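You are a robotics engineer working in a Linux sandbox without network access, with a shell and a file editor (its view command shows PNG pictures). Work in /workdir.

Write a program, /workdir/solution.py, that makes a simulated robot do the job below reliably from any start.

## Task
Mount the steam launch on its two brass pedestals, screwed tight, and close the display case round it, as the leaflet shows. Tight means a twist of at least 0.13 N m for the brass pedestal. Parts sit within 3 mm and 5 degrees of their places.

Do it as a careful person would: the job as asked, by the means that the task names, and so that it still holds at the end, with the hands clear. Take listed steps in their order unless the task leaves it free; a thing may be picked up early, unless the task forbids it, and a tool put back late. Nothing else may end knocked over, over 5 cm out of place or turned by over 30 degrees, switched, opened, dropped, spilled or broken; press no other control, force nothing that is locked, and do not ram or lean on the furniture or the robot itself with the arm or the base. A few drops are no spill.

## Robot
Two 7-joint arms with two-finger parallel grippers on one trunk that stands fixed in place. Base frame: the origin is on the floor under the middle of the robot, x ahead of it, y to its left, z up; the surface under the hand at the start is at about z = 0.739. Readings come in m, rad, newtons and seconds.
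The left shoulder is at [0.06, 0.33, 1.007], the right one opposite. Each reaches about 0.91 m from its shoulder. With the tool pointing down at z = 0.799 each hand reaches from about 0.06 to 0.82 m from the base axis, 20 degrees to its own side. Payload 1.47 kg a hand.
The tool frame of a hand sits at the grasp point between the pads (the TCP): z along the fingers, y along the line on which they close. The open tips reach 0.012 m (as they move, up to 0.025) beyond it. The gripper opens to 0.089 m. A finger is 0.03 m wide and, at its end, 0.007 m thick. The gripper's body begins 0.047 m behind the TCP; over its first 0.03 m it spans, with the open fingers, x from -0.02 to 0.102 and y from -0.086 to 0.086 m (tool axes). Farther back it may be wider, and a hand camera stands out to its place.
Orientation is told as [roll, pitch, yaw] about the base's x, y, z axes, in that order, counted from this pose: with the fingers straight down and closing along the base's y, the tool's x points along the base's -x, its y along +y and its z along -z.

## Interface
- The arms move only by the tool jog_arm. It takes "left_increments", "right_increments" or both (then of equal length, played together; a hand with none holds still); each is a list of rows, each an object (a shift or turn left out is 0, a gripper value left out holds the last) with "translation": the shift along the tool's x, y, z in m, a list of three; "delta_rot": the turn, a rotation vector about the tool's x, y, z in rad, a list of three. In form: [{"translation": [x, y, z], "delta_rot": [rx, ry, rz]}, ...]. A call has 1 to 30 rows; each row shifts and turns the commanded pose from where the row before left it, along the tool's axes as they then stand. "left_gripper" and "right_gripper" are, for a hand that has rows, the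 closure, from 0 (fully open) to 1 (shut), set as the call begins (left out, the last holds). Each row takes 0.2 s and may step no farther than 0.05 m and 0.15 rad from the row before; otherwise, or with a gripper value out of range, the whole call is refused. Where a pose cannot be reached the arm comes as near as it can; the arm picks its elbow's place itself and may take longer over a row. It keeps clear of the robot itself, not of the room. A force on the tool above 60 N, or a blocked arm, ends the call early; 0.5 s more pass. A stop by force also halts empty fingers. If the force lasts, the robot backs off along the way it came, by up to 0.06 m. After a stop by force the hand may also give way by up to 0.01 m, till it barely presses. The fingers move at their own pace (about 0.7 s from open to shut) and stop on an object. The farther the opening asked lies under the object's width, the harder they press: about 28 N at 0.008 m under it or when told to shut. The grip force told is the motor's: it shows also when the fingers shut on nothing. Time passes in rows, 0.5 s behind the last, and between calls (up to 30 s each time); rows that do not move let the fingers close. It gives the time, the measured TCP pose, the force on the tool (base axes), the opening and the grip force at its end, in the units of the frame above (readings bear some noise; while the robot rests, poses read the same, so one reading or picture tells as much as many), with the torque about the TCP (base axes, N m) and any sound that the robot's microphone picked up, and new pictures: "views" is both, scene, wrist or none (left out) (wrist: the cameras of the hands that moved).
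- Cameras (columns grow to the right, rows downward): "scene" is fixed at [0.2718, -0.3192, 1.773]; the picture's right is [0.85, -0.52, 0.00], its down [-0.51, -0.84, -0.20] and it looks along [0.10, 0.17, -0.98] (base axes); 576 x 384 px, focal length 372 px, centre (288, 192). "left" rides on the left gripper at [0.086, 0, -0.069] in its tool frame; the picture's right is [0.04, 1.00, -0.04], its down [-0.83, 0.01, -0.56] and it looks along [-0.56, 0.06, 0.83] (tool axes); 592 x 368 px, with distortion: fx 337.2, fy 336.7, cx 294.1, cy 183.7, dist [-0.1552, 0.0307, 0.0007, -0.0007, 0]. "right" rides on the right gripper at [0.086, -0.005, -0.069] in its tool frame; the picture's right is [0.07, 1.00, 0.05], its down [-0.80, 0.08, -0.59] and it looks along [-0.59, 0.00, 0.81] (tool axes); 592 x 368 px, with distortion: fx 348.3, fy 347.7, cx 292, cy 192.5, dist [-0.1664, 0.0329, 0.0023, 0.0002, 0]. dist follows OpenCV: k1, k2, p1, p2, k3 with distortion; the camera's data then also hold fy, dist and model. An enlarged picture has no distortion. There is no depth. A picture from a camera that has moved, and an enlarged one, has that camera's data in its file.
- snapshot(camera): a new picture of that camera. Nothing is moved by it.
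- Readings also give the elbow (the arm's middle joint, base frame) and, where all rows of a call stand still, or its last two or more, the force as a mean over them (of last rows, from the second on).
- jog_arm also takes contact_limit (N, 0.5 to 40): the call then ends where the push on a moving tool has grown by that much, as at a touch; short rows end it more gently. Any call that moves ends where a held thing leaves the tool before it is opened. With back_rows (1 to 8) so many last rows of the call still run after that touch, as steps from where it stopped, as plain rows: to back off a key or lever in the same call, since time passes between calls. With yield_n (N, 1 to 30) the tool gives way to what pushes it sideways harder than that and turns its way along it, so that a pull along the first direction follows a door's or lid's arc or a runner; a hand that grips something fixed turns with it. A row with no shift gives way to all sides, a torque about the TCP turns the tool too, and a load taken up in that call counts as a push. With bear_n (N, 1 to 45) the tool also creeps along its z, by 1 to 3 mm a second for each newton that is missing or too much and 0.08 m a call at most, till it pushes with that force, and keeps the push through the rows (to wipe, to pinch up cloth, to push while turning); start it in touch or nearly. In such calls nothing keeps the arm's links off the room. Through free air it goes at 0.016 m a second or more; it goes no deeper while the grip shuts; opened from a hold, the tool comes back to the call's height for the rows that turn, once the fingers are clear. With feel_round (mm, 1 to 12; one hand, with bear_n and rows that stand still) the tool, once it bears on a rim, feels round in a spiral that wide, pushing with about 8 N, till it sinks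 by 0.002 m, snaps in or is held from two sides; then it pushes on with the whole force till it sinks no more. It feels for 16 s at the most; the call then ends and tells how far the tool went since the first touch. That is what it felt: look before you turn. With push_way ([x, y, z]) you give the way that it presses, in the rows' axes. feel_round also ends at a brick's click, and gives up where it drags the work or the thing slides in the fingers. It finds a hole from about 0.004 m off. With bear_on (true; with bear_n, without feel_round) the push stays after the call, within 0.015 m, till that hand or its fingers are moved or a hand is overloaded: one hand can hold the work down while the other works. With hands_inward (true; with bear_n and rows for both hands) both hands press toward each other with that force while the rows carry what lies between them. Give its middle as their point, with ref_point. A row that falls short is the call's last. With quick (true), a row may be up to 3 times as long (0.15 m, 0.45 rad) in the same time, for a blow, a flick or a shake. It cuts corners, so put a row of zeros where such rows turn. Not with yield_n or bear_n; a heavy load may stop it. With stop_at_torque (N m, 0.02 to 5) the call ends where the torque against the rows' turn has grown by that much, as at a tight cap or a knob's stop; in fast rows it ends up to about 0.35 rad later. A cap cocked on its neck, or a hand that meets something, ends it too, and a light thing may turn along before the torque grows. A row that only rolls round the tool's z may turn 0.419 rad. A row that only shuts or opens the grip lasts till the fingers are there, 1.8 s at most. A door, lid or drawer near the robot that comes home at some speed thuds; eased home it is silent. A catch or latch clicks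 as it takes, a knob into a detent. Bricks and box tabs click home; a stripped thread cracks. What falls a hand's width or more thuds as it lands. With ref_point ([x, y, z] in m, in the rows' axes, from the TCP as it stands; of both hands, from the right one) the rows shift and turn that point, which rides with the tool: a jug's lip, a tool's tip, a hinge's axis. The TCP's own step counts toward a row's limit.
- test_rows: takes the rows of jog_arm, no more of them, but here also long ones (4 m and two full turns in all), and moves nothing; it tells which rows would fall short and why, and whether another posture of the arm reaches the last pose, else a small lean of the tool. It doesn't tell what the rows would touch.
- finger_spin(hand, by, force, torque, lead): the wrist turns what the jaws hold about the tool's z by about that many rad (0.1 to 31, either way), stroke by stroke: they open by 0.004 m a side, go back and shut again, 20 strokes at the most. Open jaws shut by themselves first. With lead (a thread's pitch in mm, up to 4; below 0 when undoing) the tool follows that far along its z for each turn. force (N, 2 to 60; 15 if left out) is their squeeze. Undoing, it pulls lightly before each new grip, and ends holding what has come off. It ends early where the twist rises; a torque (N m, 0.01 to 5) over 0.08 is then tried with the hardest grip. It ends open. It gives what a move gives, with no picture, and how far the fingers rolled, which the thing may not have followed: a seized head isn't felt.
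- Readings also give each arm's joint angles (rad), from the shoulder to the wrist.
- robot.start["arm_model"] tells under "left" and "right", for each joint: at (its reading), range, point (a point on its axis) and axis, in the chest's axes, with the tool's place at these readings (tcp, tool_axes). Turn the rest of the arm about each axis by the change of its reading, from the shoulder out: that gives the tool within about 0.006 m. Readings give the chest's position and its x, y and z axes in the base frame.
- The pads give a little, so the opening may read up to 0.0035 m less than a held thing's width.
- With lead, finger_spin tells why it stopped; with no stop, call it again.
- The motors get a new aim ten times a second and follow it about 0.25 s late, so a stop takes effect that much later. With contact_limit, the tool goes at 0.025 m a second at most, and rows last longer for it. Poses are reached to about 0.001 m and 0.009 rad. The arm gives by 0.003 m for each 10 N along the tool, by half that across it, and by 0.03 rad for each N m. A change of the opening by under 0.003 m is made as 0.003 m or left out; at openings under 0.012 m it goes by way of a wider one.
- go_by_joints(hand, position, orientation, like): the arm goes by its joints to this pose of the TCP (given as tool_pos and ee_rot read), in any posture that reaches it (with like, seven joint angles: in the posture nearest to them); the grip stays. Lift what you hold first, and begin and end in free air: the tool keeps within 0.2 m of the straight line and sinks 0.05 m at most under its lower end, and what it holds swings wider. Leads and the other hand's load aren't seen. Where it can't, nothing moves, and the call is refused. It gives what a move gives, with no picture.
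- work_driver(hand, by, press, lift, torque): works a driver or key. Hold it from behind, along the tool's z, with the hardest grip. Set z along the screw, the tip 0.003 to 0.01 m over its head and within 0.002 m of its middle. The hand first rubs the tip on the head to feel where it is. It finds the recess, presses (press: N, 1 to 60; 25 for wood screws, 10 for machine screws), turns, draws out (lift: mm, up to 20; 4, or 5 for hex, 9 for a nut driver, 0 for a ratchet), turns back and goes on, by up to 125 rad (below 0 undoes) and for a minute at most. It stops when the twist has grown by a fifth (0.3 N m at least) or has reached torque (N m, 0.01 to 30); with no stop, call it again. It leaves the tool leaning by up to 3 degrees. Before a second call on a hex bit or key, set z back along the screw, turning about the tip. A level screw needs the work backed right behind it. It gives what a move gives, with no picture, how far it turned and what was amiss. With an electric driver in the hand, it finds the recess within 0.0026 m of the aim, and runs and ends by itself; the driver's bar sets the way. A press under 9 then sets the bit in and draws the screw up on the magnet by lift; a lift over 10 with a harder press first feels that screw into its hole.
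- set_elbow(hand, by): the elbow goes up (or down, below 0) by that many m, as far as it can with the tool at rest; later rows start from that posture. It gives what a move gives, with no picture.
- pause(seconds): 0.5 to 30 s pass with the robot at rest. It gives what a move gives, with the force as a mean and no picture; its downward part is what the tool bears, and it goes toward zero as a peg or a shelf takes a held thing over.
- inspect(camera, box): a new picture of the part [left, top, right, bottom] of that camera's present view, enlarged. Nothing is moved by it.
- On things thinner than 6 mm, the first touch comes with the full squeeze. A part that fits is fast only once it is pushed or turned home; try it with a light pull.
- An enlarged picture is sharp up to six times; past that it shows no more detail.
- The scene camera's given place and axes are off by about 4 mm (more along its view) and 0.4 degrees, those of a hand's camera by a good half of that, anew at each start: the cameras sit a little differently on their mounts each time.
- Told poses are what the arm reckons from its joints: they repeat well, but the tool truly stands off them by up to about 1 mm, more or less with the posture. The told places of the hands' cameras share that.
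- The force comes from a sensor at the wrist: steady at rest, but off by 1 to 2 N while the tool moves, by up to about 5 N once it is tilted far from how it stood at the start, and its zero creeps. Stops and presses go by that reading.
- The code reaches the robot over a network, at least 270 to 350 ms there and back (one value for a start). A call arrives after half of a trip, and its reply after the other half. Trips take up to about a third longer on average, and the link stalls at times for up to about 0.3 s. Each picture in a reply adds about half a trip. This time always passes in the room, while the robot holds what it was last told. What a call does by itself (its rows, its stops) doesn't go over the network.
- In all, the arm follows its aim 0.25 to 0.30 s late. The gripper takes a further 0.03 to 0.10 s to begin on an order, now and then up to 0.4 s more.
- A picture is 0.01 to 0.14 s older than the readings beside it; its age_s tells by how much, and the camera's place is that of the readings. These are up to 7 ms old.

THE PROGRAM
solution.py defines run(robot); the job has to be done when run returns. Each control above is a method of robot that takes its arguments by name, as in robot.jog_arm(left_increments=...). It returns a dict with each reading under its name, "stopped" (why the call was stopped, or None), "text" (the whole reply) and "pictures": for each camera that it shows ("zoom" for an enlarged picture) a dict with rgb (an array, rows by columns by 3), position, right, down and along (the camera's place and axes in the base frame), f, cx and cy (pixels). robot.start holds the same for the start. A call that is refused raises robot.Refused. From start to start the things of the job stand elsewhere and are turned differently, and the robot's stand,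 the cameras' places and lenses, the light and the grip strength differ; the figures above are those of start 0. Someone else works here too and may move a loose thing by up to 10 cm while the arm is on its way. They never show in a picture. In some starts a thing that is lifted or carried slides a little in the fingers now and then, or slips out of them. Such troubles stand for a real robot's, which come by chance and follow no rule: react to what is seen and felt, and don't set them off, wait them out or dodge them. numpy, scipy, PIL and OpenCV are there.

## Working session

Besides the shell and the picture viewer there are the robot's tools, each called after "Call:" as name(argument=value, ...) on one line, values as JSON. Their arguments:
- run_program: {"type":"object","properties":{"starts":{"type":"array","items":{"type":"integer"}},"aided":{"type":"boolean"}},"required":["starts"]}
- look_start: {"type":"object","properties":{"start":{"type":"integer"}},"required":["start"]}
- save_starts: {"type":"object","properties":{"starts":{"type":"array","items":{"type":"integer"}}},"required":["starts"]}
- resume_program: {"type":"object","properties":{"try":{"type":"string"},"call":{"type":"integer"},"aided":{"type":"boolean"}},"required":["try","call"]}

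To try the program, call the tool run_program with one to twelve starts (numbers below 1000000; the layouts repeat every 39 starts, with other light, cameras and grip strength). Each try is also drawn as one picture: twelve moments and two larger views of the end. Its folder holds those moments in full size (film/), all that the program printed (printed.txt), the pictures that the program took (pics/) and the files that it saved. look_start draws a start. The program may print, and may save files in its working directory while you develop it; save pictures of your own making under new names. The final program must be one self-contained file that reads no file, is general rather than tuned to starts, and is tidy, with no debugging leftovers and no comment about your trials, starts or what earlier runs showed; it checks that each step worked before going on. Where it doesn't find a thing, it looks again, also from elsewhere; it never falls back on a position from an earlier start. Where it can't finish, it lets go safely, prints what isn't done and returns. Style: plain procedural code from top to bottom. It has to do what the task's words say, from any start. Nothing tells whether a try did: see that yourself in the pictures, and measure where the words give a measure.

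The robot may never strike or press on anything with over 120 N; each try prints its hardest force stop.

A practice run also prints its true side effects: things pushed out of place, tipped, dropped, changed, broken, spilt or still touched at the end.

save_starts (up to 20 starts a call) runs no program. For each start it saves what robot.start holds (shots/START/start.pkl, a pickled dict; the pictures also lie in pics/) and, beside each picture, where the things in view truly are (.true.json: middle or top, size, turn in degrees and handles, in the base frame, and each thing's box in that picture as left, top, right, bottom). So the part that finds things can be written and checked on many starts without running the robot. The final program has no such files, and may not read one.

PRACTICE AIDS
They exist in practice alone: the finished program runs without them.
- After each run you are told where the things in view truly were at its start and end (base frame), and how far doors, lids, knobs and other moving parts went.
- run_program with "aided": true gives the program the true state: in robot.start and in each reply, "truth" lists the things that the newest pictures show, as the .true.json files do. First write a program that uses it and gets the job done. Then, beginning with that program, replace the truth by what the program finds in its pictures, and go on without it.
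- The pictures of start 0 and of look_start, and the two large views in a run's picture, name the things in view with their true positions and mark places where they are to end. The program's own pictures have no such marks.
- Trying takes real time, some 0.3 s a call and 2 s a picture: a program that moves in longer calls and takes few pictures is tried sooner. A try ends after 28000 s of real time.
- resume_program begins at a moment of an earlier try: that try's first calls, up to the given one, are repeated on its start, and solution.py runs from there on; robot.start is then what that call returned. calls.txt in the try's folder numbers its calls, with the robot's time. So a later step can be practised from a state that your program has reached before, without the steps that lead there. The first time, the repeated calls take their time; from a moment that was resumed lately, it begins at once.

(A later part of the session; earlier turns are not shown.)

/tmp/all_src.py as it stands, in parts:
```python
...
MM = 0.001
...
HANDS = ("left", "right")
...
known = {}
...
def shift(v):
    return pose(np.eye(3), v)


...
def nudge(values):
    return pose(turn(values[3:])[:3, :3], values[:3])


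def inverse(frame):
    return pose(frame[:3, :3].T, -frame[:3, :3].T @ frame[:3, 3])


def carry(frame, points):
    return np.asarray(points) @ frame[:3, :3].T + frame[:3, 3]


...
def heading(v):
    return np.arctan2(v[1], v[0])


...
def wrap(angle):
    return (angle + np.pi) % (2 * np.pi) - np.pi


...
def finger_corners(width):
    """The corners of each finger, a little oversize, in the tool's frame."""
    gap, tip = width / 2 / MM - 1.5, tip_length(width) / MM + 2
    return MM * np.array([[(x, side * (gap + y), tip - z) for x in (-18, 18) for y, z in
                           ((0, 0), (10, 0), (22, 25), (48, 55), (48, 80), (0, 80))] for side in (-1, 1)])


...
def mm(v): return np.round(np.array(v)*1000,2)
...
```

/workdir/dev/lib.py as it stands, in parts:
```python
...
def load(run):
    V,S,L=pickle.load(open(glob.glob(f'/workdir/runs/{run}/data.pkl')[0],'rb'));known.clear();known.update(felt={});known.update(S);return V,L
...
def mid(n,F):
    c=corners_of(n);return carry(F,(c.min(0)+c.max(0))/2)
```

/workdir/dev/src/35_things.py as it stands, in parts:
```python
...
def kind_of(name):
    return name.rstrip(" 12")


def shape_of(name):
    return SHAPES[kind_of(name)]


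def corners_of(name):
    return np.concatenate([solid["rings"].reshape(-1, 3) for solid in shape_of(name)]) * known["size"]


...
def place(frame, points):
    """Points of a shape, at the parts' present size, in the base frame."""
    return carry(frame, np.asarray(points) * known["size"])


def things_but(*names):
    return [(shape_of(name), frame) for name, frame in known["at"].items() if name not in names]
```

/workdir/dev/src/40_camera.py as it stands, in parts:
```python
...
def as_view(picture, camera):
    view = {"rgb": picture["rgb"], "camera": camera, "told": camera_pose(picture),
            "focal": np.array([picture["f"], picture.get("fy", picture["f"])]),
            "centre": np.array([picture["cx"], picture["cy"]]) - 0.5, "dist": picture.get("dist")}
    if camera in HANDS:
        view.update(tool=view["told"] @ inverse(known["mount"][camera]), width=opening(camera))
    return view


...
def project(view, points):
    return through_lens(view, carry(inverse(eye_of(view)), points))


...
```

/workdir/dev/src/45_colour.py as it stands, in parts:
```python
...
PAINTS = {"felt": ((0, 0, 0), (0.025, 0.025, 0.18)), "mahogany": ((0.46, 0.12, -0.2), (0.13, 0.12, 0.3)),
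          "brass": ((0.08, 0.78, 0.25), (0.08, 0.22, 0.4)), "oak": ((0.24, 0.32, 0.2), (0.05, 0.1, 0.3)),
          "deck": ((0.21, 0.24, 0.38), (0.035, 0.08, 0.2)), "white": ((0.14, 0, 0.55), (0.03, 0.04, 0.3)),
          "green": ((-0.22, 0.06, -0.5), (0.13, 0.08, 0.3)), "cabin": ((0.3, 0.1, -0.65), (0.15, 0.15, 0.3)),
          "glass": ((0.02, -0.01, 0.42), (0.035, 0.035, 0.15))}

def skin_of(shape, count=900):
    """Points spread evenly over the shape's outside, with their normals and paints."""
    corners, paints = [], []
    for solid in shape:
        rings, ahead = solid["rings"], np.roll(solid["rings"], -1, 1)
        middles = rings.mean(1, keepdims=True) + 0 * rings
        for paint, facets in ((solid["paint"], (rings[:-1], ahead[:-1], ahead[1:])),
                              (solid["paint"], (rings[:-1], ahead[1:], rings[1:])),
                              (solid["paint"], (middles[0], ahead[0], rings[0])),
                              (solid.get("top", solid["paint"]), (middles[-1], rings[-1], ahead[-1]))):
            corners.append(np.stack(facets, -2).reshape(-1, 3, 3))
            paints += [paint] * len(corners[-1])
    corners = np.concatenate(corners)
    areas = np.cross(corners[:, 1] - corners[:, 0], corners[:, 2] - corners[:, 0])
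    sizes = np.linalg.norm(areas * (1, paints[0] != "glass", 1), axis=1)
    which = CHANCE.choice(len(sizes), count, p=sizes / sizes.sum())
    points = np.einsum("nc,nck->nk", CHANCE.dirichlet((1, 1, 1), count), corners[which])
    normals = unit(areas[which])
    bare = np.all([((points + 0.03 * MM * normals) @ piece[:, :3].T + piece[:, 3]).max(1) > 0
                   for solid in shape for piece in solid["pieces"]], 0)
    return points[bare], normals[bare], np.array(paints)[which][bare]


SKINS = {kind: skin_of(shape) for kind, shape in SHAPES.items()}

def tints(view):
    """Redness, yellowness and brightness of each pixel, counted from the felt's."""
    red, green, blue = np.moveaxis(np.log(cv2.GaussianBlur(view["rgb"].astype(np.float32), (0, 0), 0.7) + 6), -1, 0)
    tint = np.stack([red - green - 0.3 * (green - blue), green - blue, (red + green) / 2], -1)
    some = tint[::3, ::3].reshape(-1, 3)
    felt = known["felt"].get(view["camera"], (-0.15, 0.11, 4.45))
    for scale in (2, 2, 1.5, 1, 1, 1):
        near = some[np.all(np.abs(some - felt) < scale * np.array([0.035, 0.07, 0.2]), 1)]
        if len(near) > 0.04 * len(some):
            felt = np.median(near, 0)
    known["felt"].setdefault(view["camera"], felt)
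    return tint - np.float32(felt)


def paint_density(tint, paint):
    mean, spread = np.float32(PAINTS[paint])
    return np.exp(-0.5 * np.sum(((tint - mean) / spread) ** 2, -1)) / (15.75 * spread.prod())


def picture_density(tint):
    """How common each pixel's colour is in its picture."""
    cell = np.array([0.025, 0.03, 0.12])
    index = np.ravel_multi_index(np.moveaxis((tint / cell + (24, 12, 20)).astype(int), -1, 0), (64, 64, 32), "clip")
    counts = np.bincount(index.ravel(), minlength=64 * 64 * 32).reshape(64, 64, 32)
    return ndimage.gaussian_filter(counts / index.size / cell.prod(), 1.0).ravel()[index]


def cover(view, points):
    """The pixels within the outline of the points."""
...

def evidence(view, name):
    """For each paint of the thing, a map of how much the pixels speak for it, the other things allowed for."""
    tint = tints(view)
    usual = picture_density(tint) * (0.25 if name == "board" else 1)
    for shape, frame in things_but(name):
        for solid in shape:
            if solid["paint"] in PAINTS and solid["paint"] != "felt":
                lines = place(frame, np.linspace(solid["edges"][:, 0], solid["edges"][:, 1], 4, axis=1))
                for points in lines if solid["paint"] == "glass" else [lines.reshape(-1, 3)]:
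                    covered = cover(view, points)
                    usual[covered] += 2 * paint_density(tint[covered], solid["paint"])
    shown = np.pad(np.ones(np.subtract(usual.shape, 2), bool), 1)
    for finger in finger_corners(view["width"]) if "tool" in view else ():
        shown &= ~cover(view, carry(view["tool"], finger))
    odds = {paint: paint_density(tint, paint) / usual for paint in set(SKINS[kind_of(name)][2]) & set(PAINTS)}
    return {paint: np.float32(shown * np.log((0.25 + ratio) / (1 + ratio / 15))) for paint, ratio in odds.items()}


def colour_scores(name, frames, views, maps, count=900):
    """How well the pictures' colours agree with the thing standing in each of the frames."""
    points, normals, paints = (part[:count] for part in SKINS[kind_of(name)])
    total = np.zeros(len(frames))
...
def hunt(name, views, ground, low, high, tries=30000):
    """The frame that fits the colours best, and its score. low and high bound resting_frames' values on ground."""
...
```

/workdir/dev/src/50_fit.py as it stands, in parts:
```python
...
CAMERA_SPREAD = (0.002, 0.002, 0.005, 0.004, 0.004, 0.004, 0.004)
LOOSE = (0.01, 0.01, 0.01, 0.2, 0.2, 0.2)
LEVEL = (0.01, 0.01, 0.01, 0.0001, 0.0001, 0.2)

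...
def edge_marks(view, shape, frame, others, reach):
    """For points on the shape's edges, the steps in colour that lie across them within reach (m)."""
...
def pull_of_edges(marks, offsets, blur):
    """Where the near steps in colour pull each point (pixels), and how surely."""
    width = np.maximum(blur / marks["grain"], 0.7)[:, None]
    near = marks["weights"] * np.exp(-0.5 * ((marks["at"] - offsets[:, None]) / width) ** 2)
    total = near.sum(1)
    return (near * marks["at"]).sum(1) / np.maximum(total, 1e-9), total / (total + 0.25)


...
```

View /tmp/m.png

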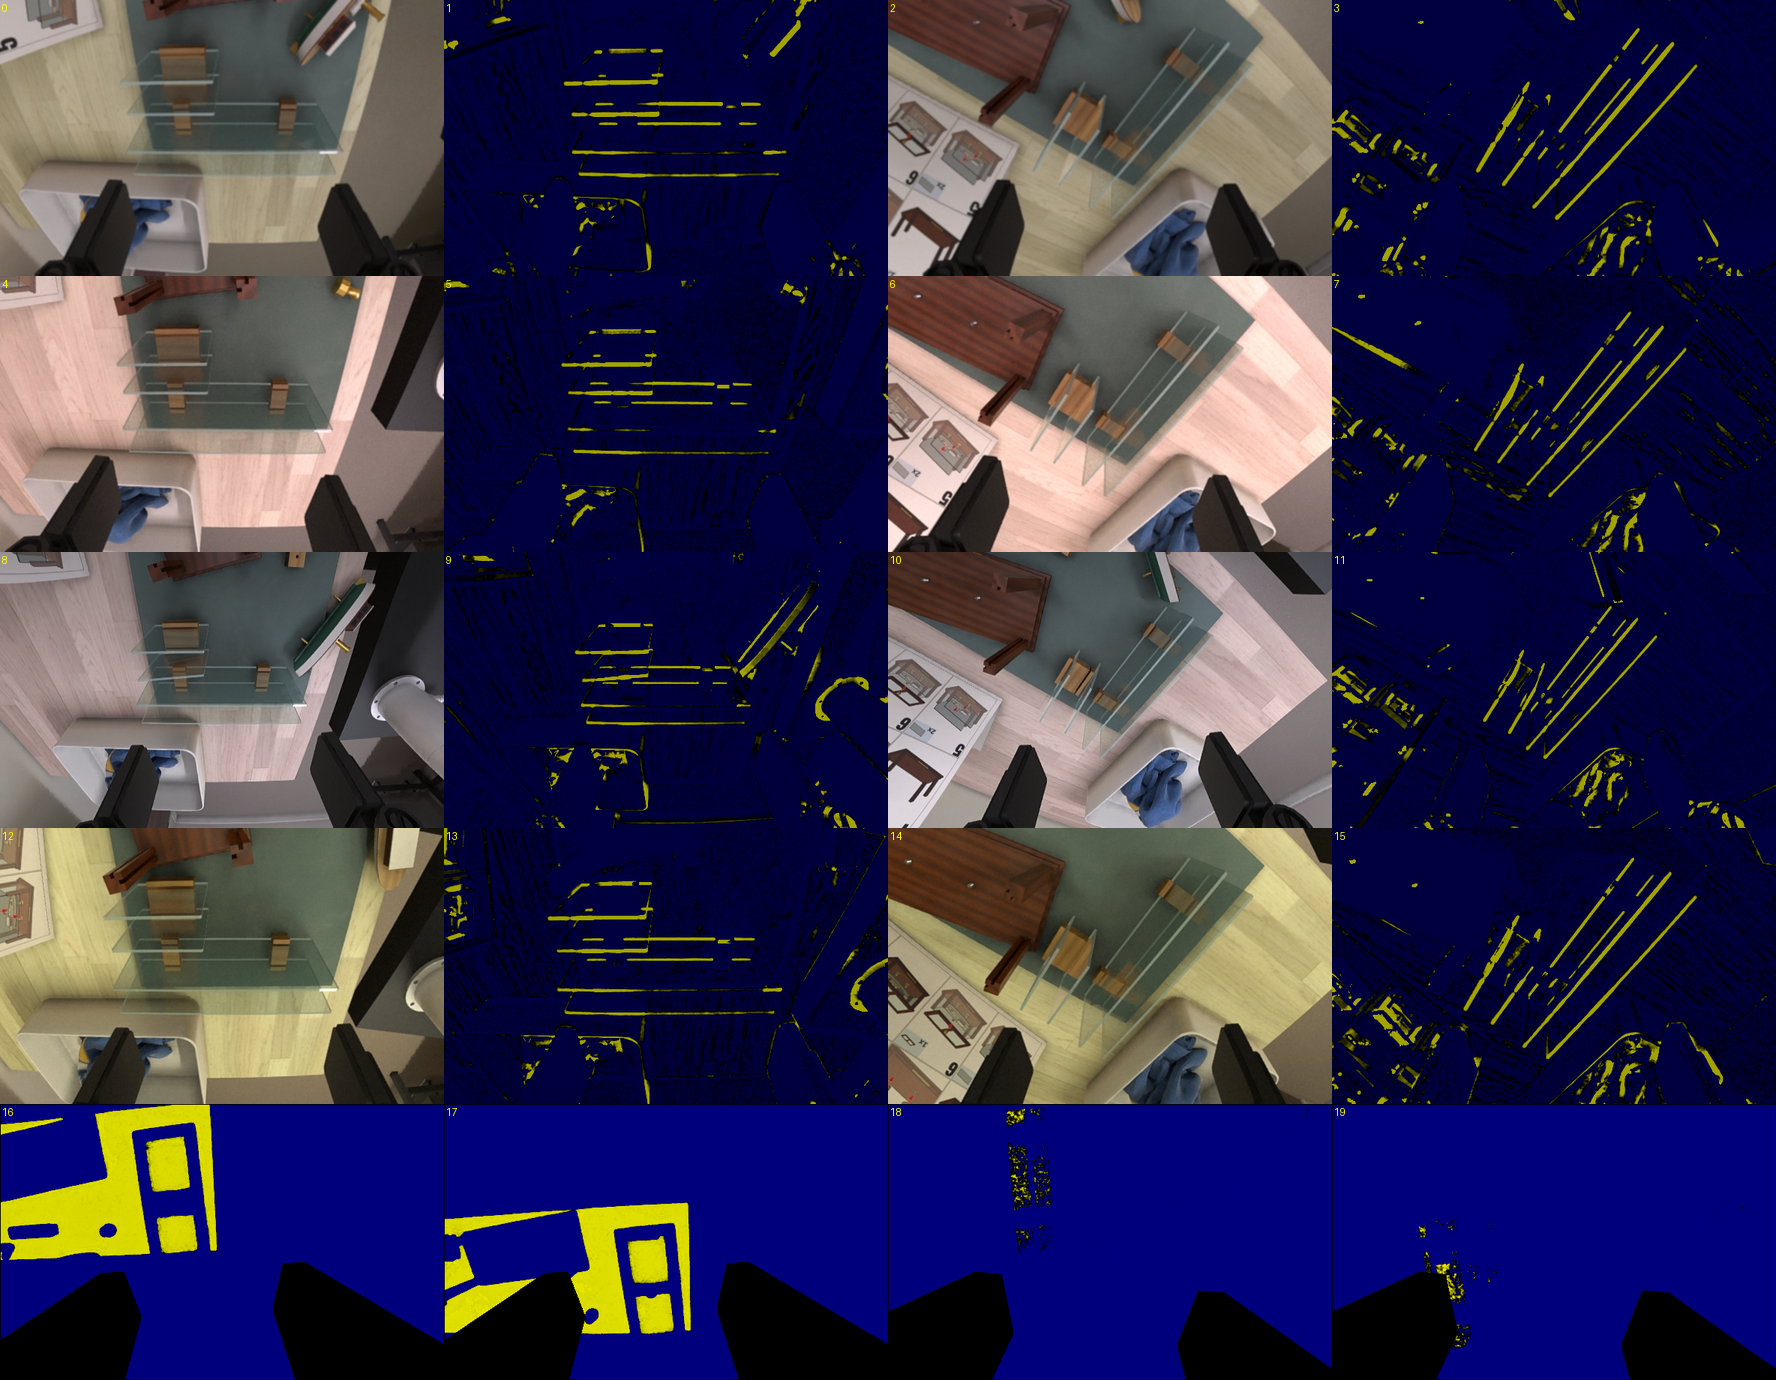

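```bash
cd /workdir/dev; cat > ed.py <<'EOF'
import re
def sub(p,a,b,n=1):
    p='/workdir/dev/'+p;s=open(p).read()
    assert a in s,(p,a[:60])
    open(p,'w').write(s.replace(a,b) if n==0 else s.replace(a,b,n))
def fn(p,name,new):
    p='/workdir/dev/'+p;s=open(p).read()
    m=re.search(r'^def %s\(.*?(?=^\S|\Z)'%name,s,re.S|re.M) if False else re.search(r'^def %s\([^\n]*\n(?:[ \n][^\n]*\n|\n)*?(?=^[^\s]|\Z)'%name,s,re.M)
    lines=s.split('\n');i=[k for k,l in enumerate(lines) if l.startswith('def %s('%name)][0];j=i+1
    while j<len(lines) and (lines[j]=='' or lines[j][0]==' '): j+=1
    new=new.strip('\n').split('\n')+['',''] if new else []
    open(p,'w').write('\n'.join(lines[:i]+new+(lines[j:] or [''])))
EOF
sed -i '/m=re.search/d' ed.py
python3 - <<'EOF'
from ed import *
fn('src/45_colour.py','tints','''
def tints(view):
    """Redness, yellowness and brightness of each pixel, counted from the felt's: the greenest broad colour."""
    red, green, blue = np.moveaxis(np.log(cv2.GaussianBlur(view["rgb"].astype(np.float32), (0, 0), 0.7) + 6), -1, 0)
    tint = np.stack([red - green - 0.3 * (green - blue), green - blue, (red + green) / 2], -1)
    some = tint[::3, ::3].reshape(-1, 3)
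    enough = len(some) // 25
    felt = known["felt"].get(view["camera"], (-0.14, 0.11, 4.45))
    some = some[np.all(np.abs(some - felt) < (0.1 if view["camera"] in known["felt"] else 0.2, 0.22, 0.4), 1)]
    if len(some) > enough:
        felt = np.median(some[np.argsort(some[:, 0])[enough // 2:enough * 3]], 0)
        for _ in range(5):
            felt = np.median(some[np.argsort(np.abs((some - felt) / (1, 2, 15)).max(1))[:max(enough, len(some) // 3)]], 0)
        known["felt"].setdefault(view["camera"], felt)
    return tint - np.float32(felt)


def glass_rims(tint):
    """How much each pixel looks like a pane's edge: a thin bar, paler or cooler than what lies beside it."""
    disc = cv2.getStructuringElement(cv2.MORPH_ELLIPSE, (13, 13))
    warmth, brightness = tint[..., 0] + 0.8 * tint[..., 1], tint[..., 2]
    paler = cv2.morphologyEx(brightness, cv2.MORPH_TOPHAT, disc) / 0.2 * np.clip(2 - warmth / 0.1, 0, 1)
    cooler = cv2.morphologyEx(warmth, cv2.MORPH_BLACKHAT, disc) / 0.08 * np.clip(brightness / 0.15 - 0.3, 0, 1)
    return cv2.GaussianBlur(np.clip(np.maximum(paler, cooler), 0, 1), (0, 0), 1.2)
''')
fn('src/45_colour.py','evidence','''
def evidence(view, name):
    """For each paint of the thing, a map of how much the pixels speak for it, the other things allowed for."""
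    tint = tints(view)
    usual = picture_density(tint) * (0.25 if name == "board" else 1)
    shown = np.pad(np.ones(np.subtract(usual.shape, 2), bool), 1)
    for finger in finger_corners(view["width"]) if "tool" in view else ():
        shown &= ~cover(view, carry(view["tool"], finger))
    for shape, frame in things_but(name, view=view):
        for solid in shape:
            lines = place(frame, np.linspace(solid["edges"][:, 0], solid["edges"][:, 1], 4, axis=1))
            if solid["paint"] == "glass" and "pane" in name:
                shown &= ~cover(view, lines[:4].reshape(-1, 3)) & ~cover(view, lines[4:8].reshape(-1, 3))
            elif solid["paint"] in PAINTS and solid["paint"] != "felt":
                covered = cover(view, lines.reshape(-1, 3))
                usual[covered] += 2 * paint_density(tint[covered], solid["paint"])
    if "pane" in name:
        return {"glass": np.float32(shown * (2.5 * glass_rims(tint) - 0.7))}
    odds = {paint: paint_density(tint, paint) / usual for paint in set(SKINS[kind_of(name)][2]) & set(PAINTS)}
    return {paint: np.float32(shown * np.log((0.25 + ratio) / (1 + ratio / 15))) for paint, ratio in odds.items()}
''')
sub('src/45_colour.py','''(0.15, 0.15, 0.3)),
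          "glass": ((0.02, -0.01, 0.42), (0.035, 0.035, 0.15))}''','''(0.15, 0.15, 0.3))}''')
sub('src/45_colour.py','''areas * (1, paints[0] != "glass", 1)''','''areas * (Z if paints[0] == "glass" else 1)''')
sub('src/45_colour.py','''with their normals and paints."""''','''with normals and paints; of glass, only top and bottom."""''')
fn('src/35_things.py','things_but','''
def middle_of(name):
    corners = corners_of(name)
    return carry(known["at"][name], (corners.min(0) + corners.max(0)) / 2)


def things_but(*names, view=None):
    """Shapes and frames of the other things; with a view, what was held is where it was then."""
    frames = {**known["at"], **(view or {}).get("held", {})}
    return [(shape_of(name), frame) for name, frame in frames.items() if name not in names]
''')
sub('src/40_camera.py','''"dist": picture.get("dist")}''','''"dist": picture.get("dist"),
            "held": {name: known["at"][name] for name, _ in known["held"].values()}}''')
fn('src/50_fit.py','fit','''
def fit(name, frame, views, doubt, freedom, resize=0.0, cameras=()):
    """Lay a part's shape on the edges in the views, from a frame that is up to doubt (m) off.

    freedom tells how far it may shift along and turn about its own axes, resize how far the parts' size may change.
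    The cameras named are corrected too. Gives the frame and the share of its edges that were seen.
    """
    shape = shape_of(name)
    middle = corners_of(name)[:, 2].max() / 2 * Z
    spread = np.r_[freedom, CAMERA_SPREAD * len(cameras), [resize] * bool(resize)]
    values = np.concatenate([np.zeros(6), *(known["fix"][camera] for camera in cameras), [0] * bool(resize)])
    size = known["size"]

    def adopt(trial):
        known["fix"].update({camera: trial[6 + 7 * i:13 + 7 * i] for i, camera in enumerate(cameras)})
        known["size"] = size + trial[-1] * bool(resize)
        return frame @ shift(middle) @ nudge(trial[:6]) @ shift(-middle)

    def offsets(trial):
        moved = adopt(trial)
        return np.concatenate([np.sum((project(m["view"], place(moved, m["points"])) - m["pixels"]) * m["normals"], 1)
                               for m in found])

    support = 0.0
    for blur in np.geomspace(doubt, 0.15 * MM, int(np.log2(doubt / MM) + 5)):
        found = [edge_marks(view, shape, adopt(values), things_but(name, view=view), 3 * blur) for view in views]
        found = [marks for marks in found if marks]
        if not found:
            return frame, 0.0
        marks = {key: np.concatenate([m[key] for m in found]) for key in ("grain", "at", "weights")}
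        now = offsets(values)
        slopes = np.transpose([offsets(values + step) - now for step in 1e-6 * np.eye(len(values))]) / 1e-6
        for _ in range(12):
            wanted, sure = pull_of_edges(marks, now, blur)
            weights = sure / np.maximum(2 * blur / marks["grain"], 1.5) ** 2
            change = np.linalg.solve(slopes.T @ (slopes * weights[:, None]) + np.diag(spread ** -2),
                                     slopes.T @ (weights * (wanted - now)) - values * spread ** -2)
            values, now = values + change, now + slopes @ change
        support = np.mean(sure > 0.25)
    return adopt(values), support
''')
sub('src/50_fit.py','''LEVEL = (0.01, 0.01, 0.01, 0.0001, 0.0001, 0.2)''','''LEVEL = (0.01, 0.01, 0.01, 1e-5, 1e-5, 0.2)
SLIDING = (0.01, 0.01, 1e-6, 1e-5, 1e-5, 0.2)''')
EOF
cat > t1.py <<'EOF'
from lib import *
import sys
ims=[]
for s in(1,2,3,7,9,15,17,19,22):
    V,L=load(f'016_start{s}');T=known['at'];known['at']={};known['size']=1.01
    W=[v for v in V if v['tag']=='survey'];t=time.time()
    Bd,sc=hunt('board',W,np.eye(4),(.35,-.25,.739,-.4,0),(.65,.3,.739,.4,0),4000)
    Bd,su=fit('board',Bd,W,.012,LEVEL,.03);known['at']['board']=Bd
    o='%d board %.2f %.2f %s %.3f'%(s,sc,su,mm(Bd[:3,3]-T['board'][:3,3]).round(),known['size']-known['true_size'])
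    for n,r in(('base',0),('lid',0),('launch',1.7),('pedestal 1',1.85),('pedestal 2',1.85),('long pane 1',.12),('long pane 2',.12),('short pane 1',.12),('short pane 2',.12)):
        if 'pane' in n:
            C=[v for v in V if v['tag']=='panes'];F,sc=hunt(n,C,Bd,(-.08,.1,-.002,-.5,-r),(.16,.38,.006,.5,r))
            F,su=fit(n,F,C,.0015,LOOSE)
        else: F,sc=hunt(n,W,Bd,(-.22,-.45,-.013 if r else 0,-3.5,-r),(.2,.4,.01 if r else 0,3.5,r),30000 if r else 8000)
        known['at'][n]=F
        m=min([k for k in T if kind_of(k)==kind_of(n)],key=lambda k:np.linalg.norm(mid(n,F)-mid(n,T[k])))
        if n=='base':
            known['size']=known['true_size'];F[2,3]=T['base'][2,3]
            F,su=fit(n,F,[v for v in V if v['tag']!='scene'],.006,SLIDING,0,HANDS)
            Bd[2,3]=F[2,3];Bd,_=fit('board',Bd,W,.005,SLIDING);known['at']['board']=Bd
        elif 'pane' not in n:
            C=[v for v in V if v['tag']==m];x,y,_=carry(inverse(Bd),mid(n,F))
            F,sc=hunt(n,C,Bd,(x-.02,y-.02,-.015 if r else 0,-3.5,-r),(x+.02,y+.02,.012 if r else 0,3.5,r),3000)
            F,su=fit(n,F,C,.004 if 'la' in n else .002,LOOSE)
        known['at'][n]=F
        o+=' | %s %.2f %.2f %dmm %d° %d°'%(n[:3],sc,su,1000*np.linalg.norm(mid(n,F)-mid(n,T[m])),np.degrees(wrap(2*(heading(F[:3,0])-heading(T[m][:3,0])))/2),np.degrees(np.arccos(F[2,2]-1e-9)-np.arccos(T[m][2,2]-1e-9)))
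    print(o,round(time.time()-t),flush=True)
EOF
python3 t1.py
```

```text
1 board 0.29 0.86 [-0. -0.  0.] -0.002 | bas 0.07 0.90 0mm 0° 0° | lid 0.01 0.97 0mm 0° 0° | lau 0.09 0.88 1mm 0° 0° | ped 0.01 0.95 0mm 0° 0° | ped -0.04 0.96 0mm 0° 0° | lon 0.59 0.90 0mm 0° 1° | lon 0.48 0.82 0mm 0° 1° | sho 0.70 0.88 0mm 0° 1° | sho 0.27 0.87 1mm 0° 1° 18
2 board 0.27 0.87 [ 1. -4. -4.] 0.003 | bas 0.09 0.92 0mm 0° 0° | lid 0.02 0.96 1mm 0° 0° | lau 0.35 0.95 1mm 0° 0° | ped 0.15 0.86 1mm 62° 0° | ped 0.08 0.93 0mm 0° 0° | lon 0.50 0.91 1mm 0° 1° | lon 0.37 0.81 1mm 0° 1° | sho 0.54 0.87 1mm 0° 2° | sho 0.27 0.90 1mm 0° 1° 17
3 board 0.30 0.75 [-1. -3. -7.] 0.010 | bas 0.06 0.92 0mm 0° 0° | lid 0.00 0.97 0mm 0° 0° | lau 0.25 0.87 0mm 0° 0° | ped -0.10 0.97 0mm 0° 0° | ped -0.13 0.30 10mm -80° -24° | lon 0.59 0.92 2mm 0° 1° | lon 0.49 0.82 1mm 0° 1° | sho 0.58 0.83 2mm 0° 2° | sho 0.34 0.86 0mm 0° 1° 16
7 board 0.28 0.75 [ 3. -2. -0.] -0.006 | bas 0.09 0.93 0mm 0° 0° | lid 0.03 0.94 0mm 0° 0° | lau 0.37 0.92 0mm 0° 0° | ped -0.01 0.63 1mm -3° -2° | ped 0.01 0.81 0mm 0° 0° | lon 0.54 0.94 1mm 0° 0° | lon 0.41 0.90 1mm 0° 1° | sho 0.58 0.90 1mm 0° 0° | sho 0.30 0.93 1mm 0° 1° 18
9 board 0.33 0.73 [ 1. -0.  3.] -0.011 | bas 0.10 0.93 0mm 0° 0° | lid 0.02 0.94 1mm 0° 0° | lau 0.34 0.90 0mm 0° 0° | ped 0.11 0.81 0mm 0° 0° | ped 0.10 0.72 1mm 0° 0° | lon 0.56 0.92 0mm 0° 0° | lon 0.45 0.88 0mm 0° 0° | sho 0.55 0.91 1mm 0° 0° | sho 0.31 0.88 1mm 0° 1° 16
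15 board 0.31 0.78 [ 0.  1. -3.] -0.001 | bas 0.11 0.92 0mm 0° 0° | lid -0.00 0.94 0mm 0° 0° | lau 0.19 0.92 0mm 0° 0° | ped 0.08 0.97 1mm 0° 0° | ped -0.01 0.96 1mm 0° 0° | lon 0.49 0.93 0mm 0° 1° | lon 0.39 0.86 1mm 0° 1° | sho 0.54 0.91 2mm 0° 2° | sho 0.36 0.89 0mm 0° 5° 15
17 board 0.28 0.86 [-1.  2. -2.] -0.000 | bas 0.06 0.91 0mm 0° 0° | lid 0.04 0.96 2mm 0° 0° | lau 0.26 0.92 0mm 0° 0° | ped 0.01 0.84 3mm 0° 0° | ped -0.02 0.87 3mm 0° 0° | lon 0.55 0.93 1mm 0° 0° | lon 0.44 0.89 1mm 0° 1° | sho 0.58 0.92 0mm 0° 1° | sho 0.30 0.91 1mm 0° 1° 16
19 board 0.25 0.73 [3. 3. 2.] -0.005 | bas 0.14 0.86 0mm 0° 0° | lid 0.05 0.95 1mm 0° 0° | lau 0.22 0.89 0mm 0° 0° | ped 0.08 0.92 1mm 4° 0° | ped 0.15 0.96 1mm 0° 0° | lon 0.52 0.76 0mm 0° 4° | lon 0.33 0.91 1mm 0° 0° | sho 0.50 0.83 2mm 0° 2° | sho 0.30 0.89 0mm 0° 1° 15
22 board 0.33 0.83 [ 1. -2. -1.] -0.001 | bas 0.12 0.92 0mm 0° 0° | lid 0.06 0.93 0mm 0° 0° | lau 0.25 0.91 0mm 0° 0° | ped 0.10 0.64 1mm 40° 0° | ped 0.07 0.81 1mm 0° 0° | lon 0.54 0.93 0mm 0° 1° | lon 0.47 0.87 1mm 0° 0° | sho 0.64 0.92 1mm 0° 1° | sho 0.30 0.88 1mm 0° 1° 16
```

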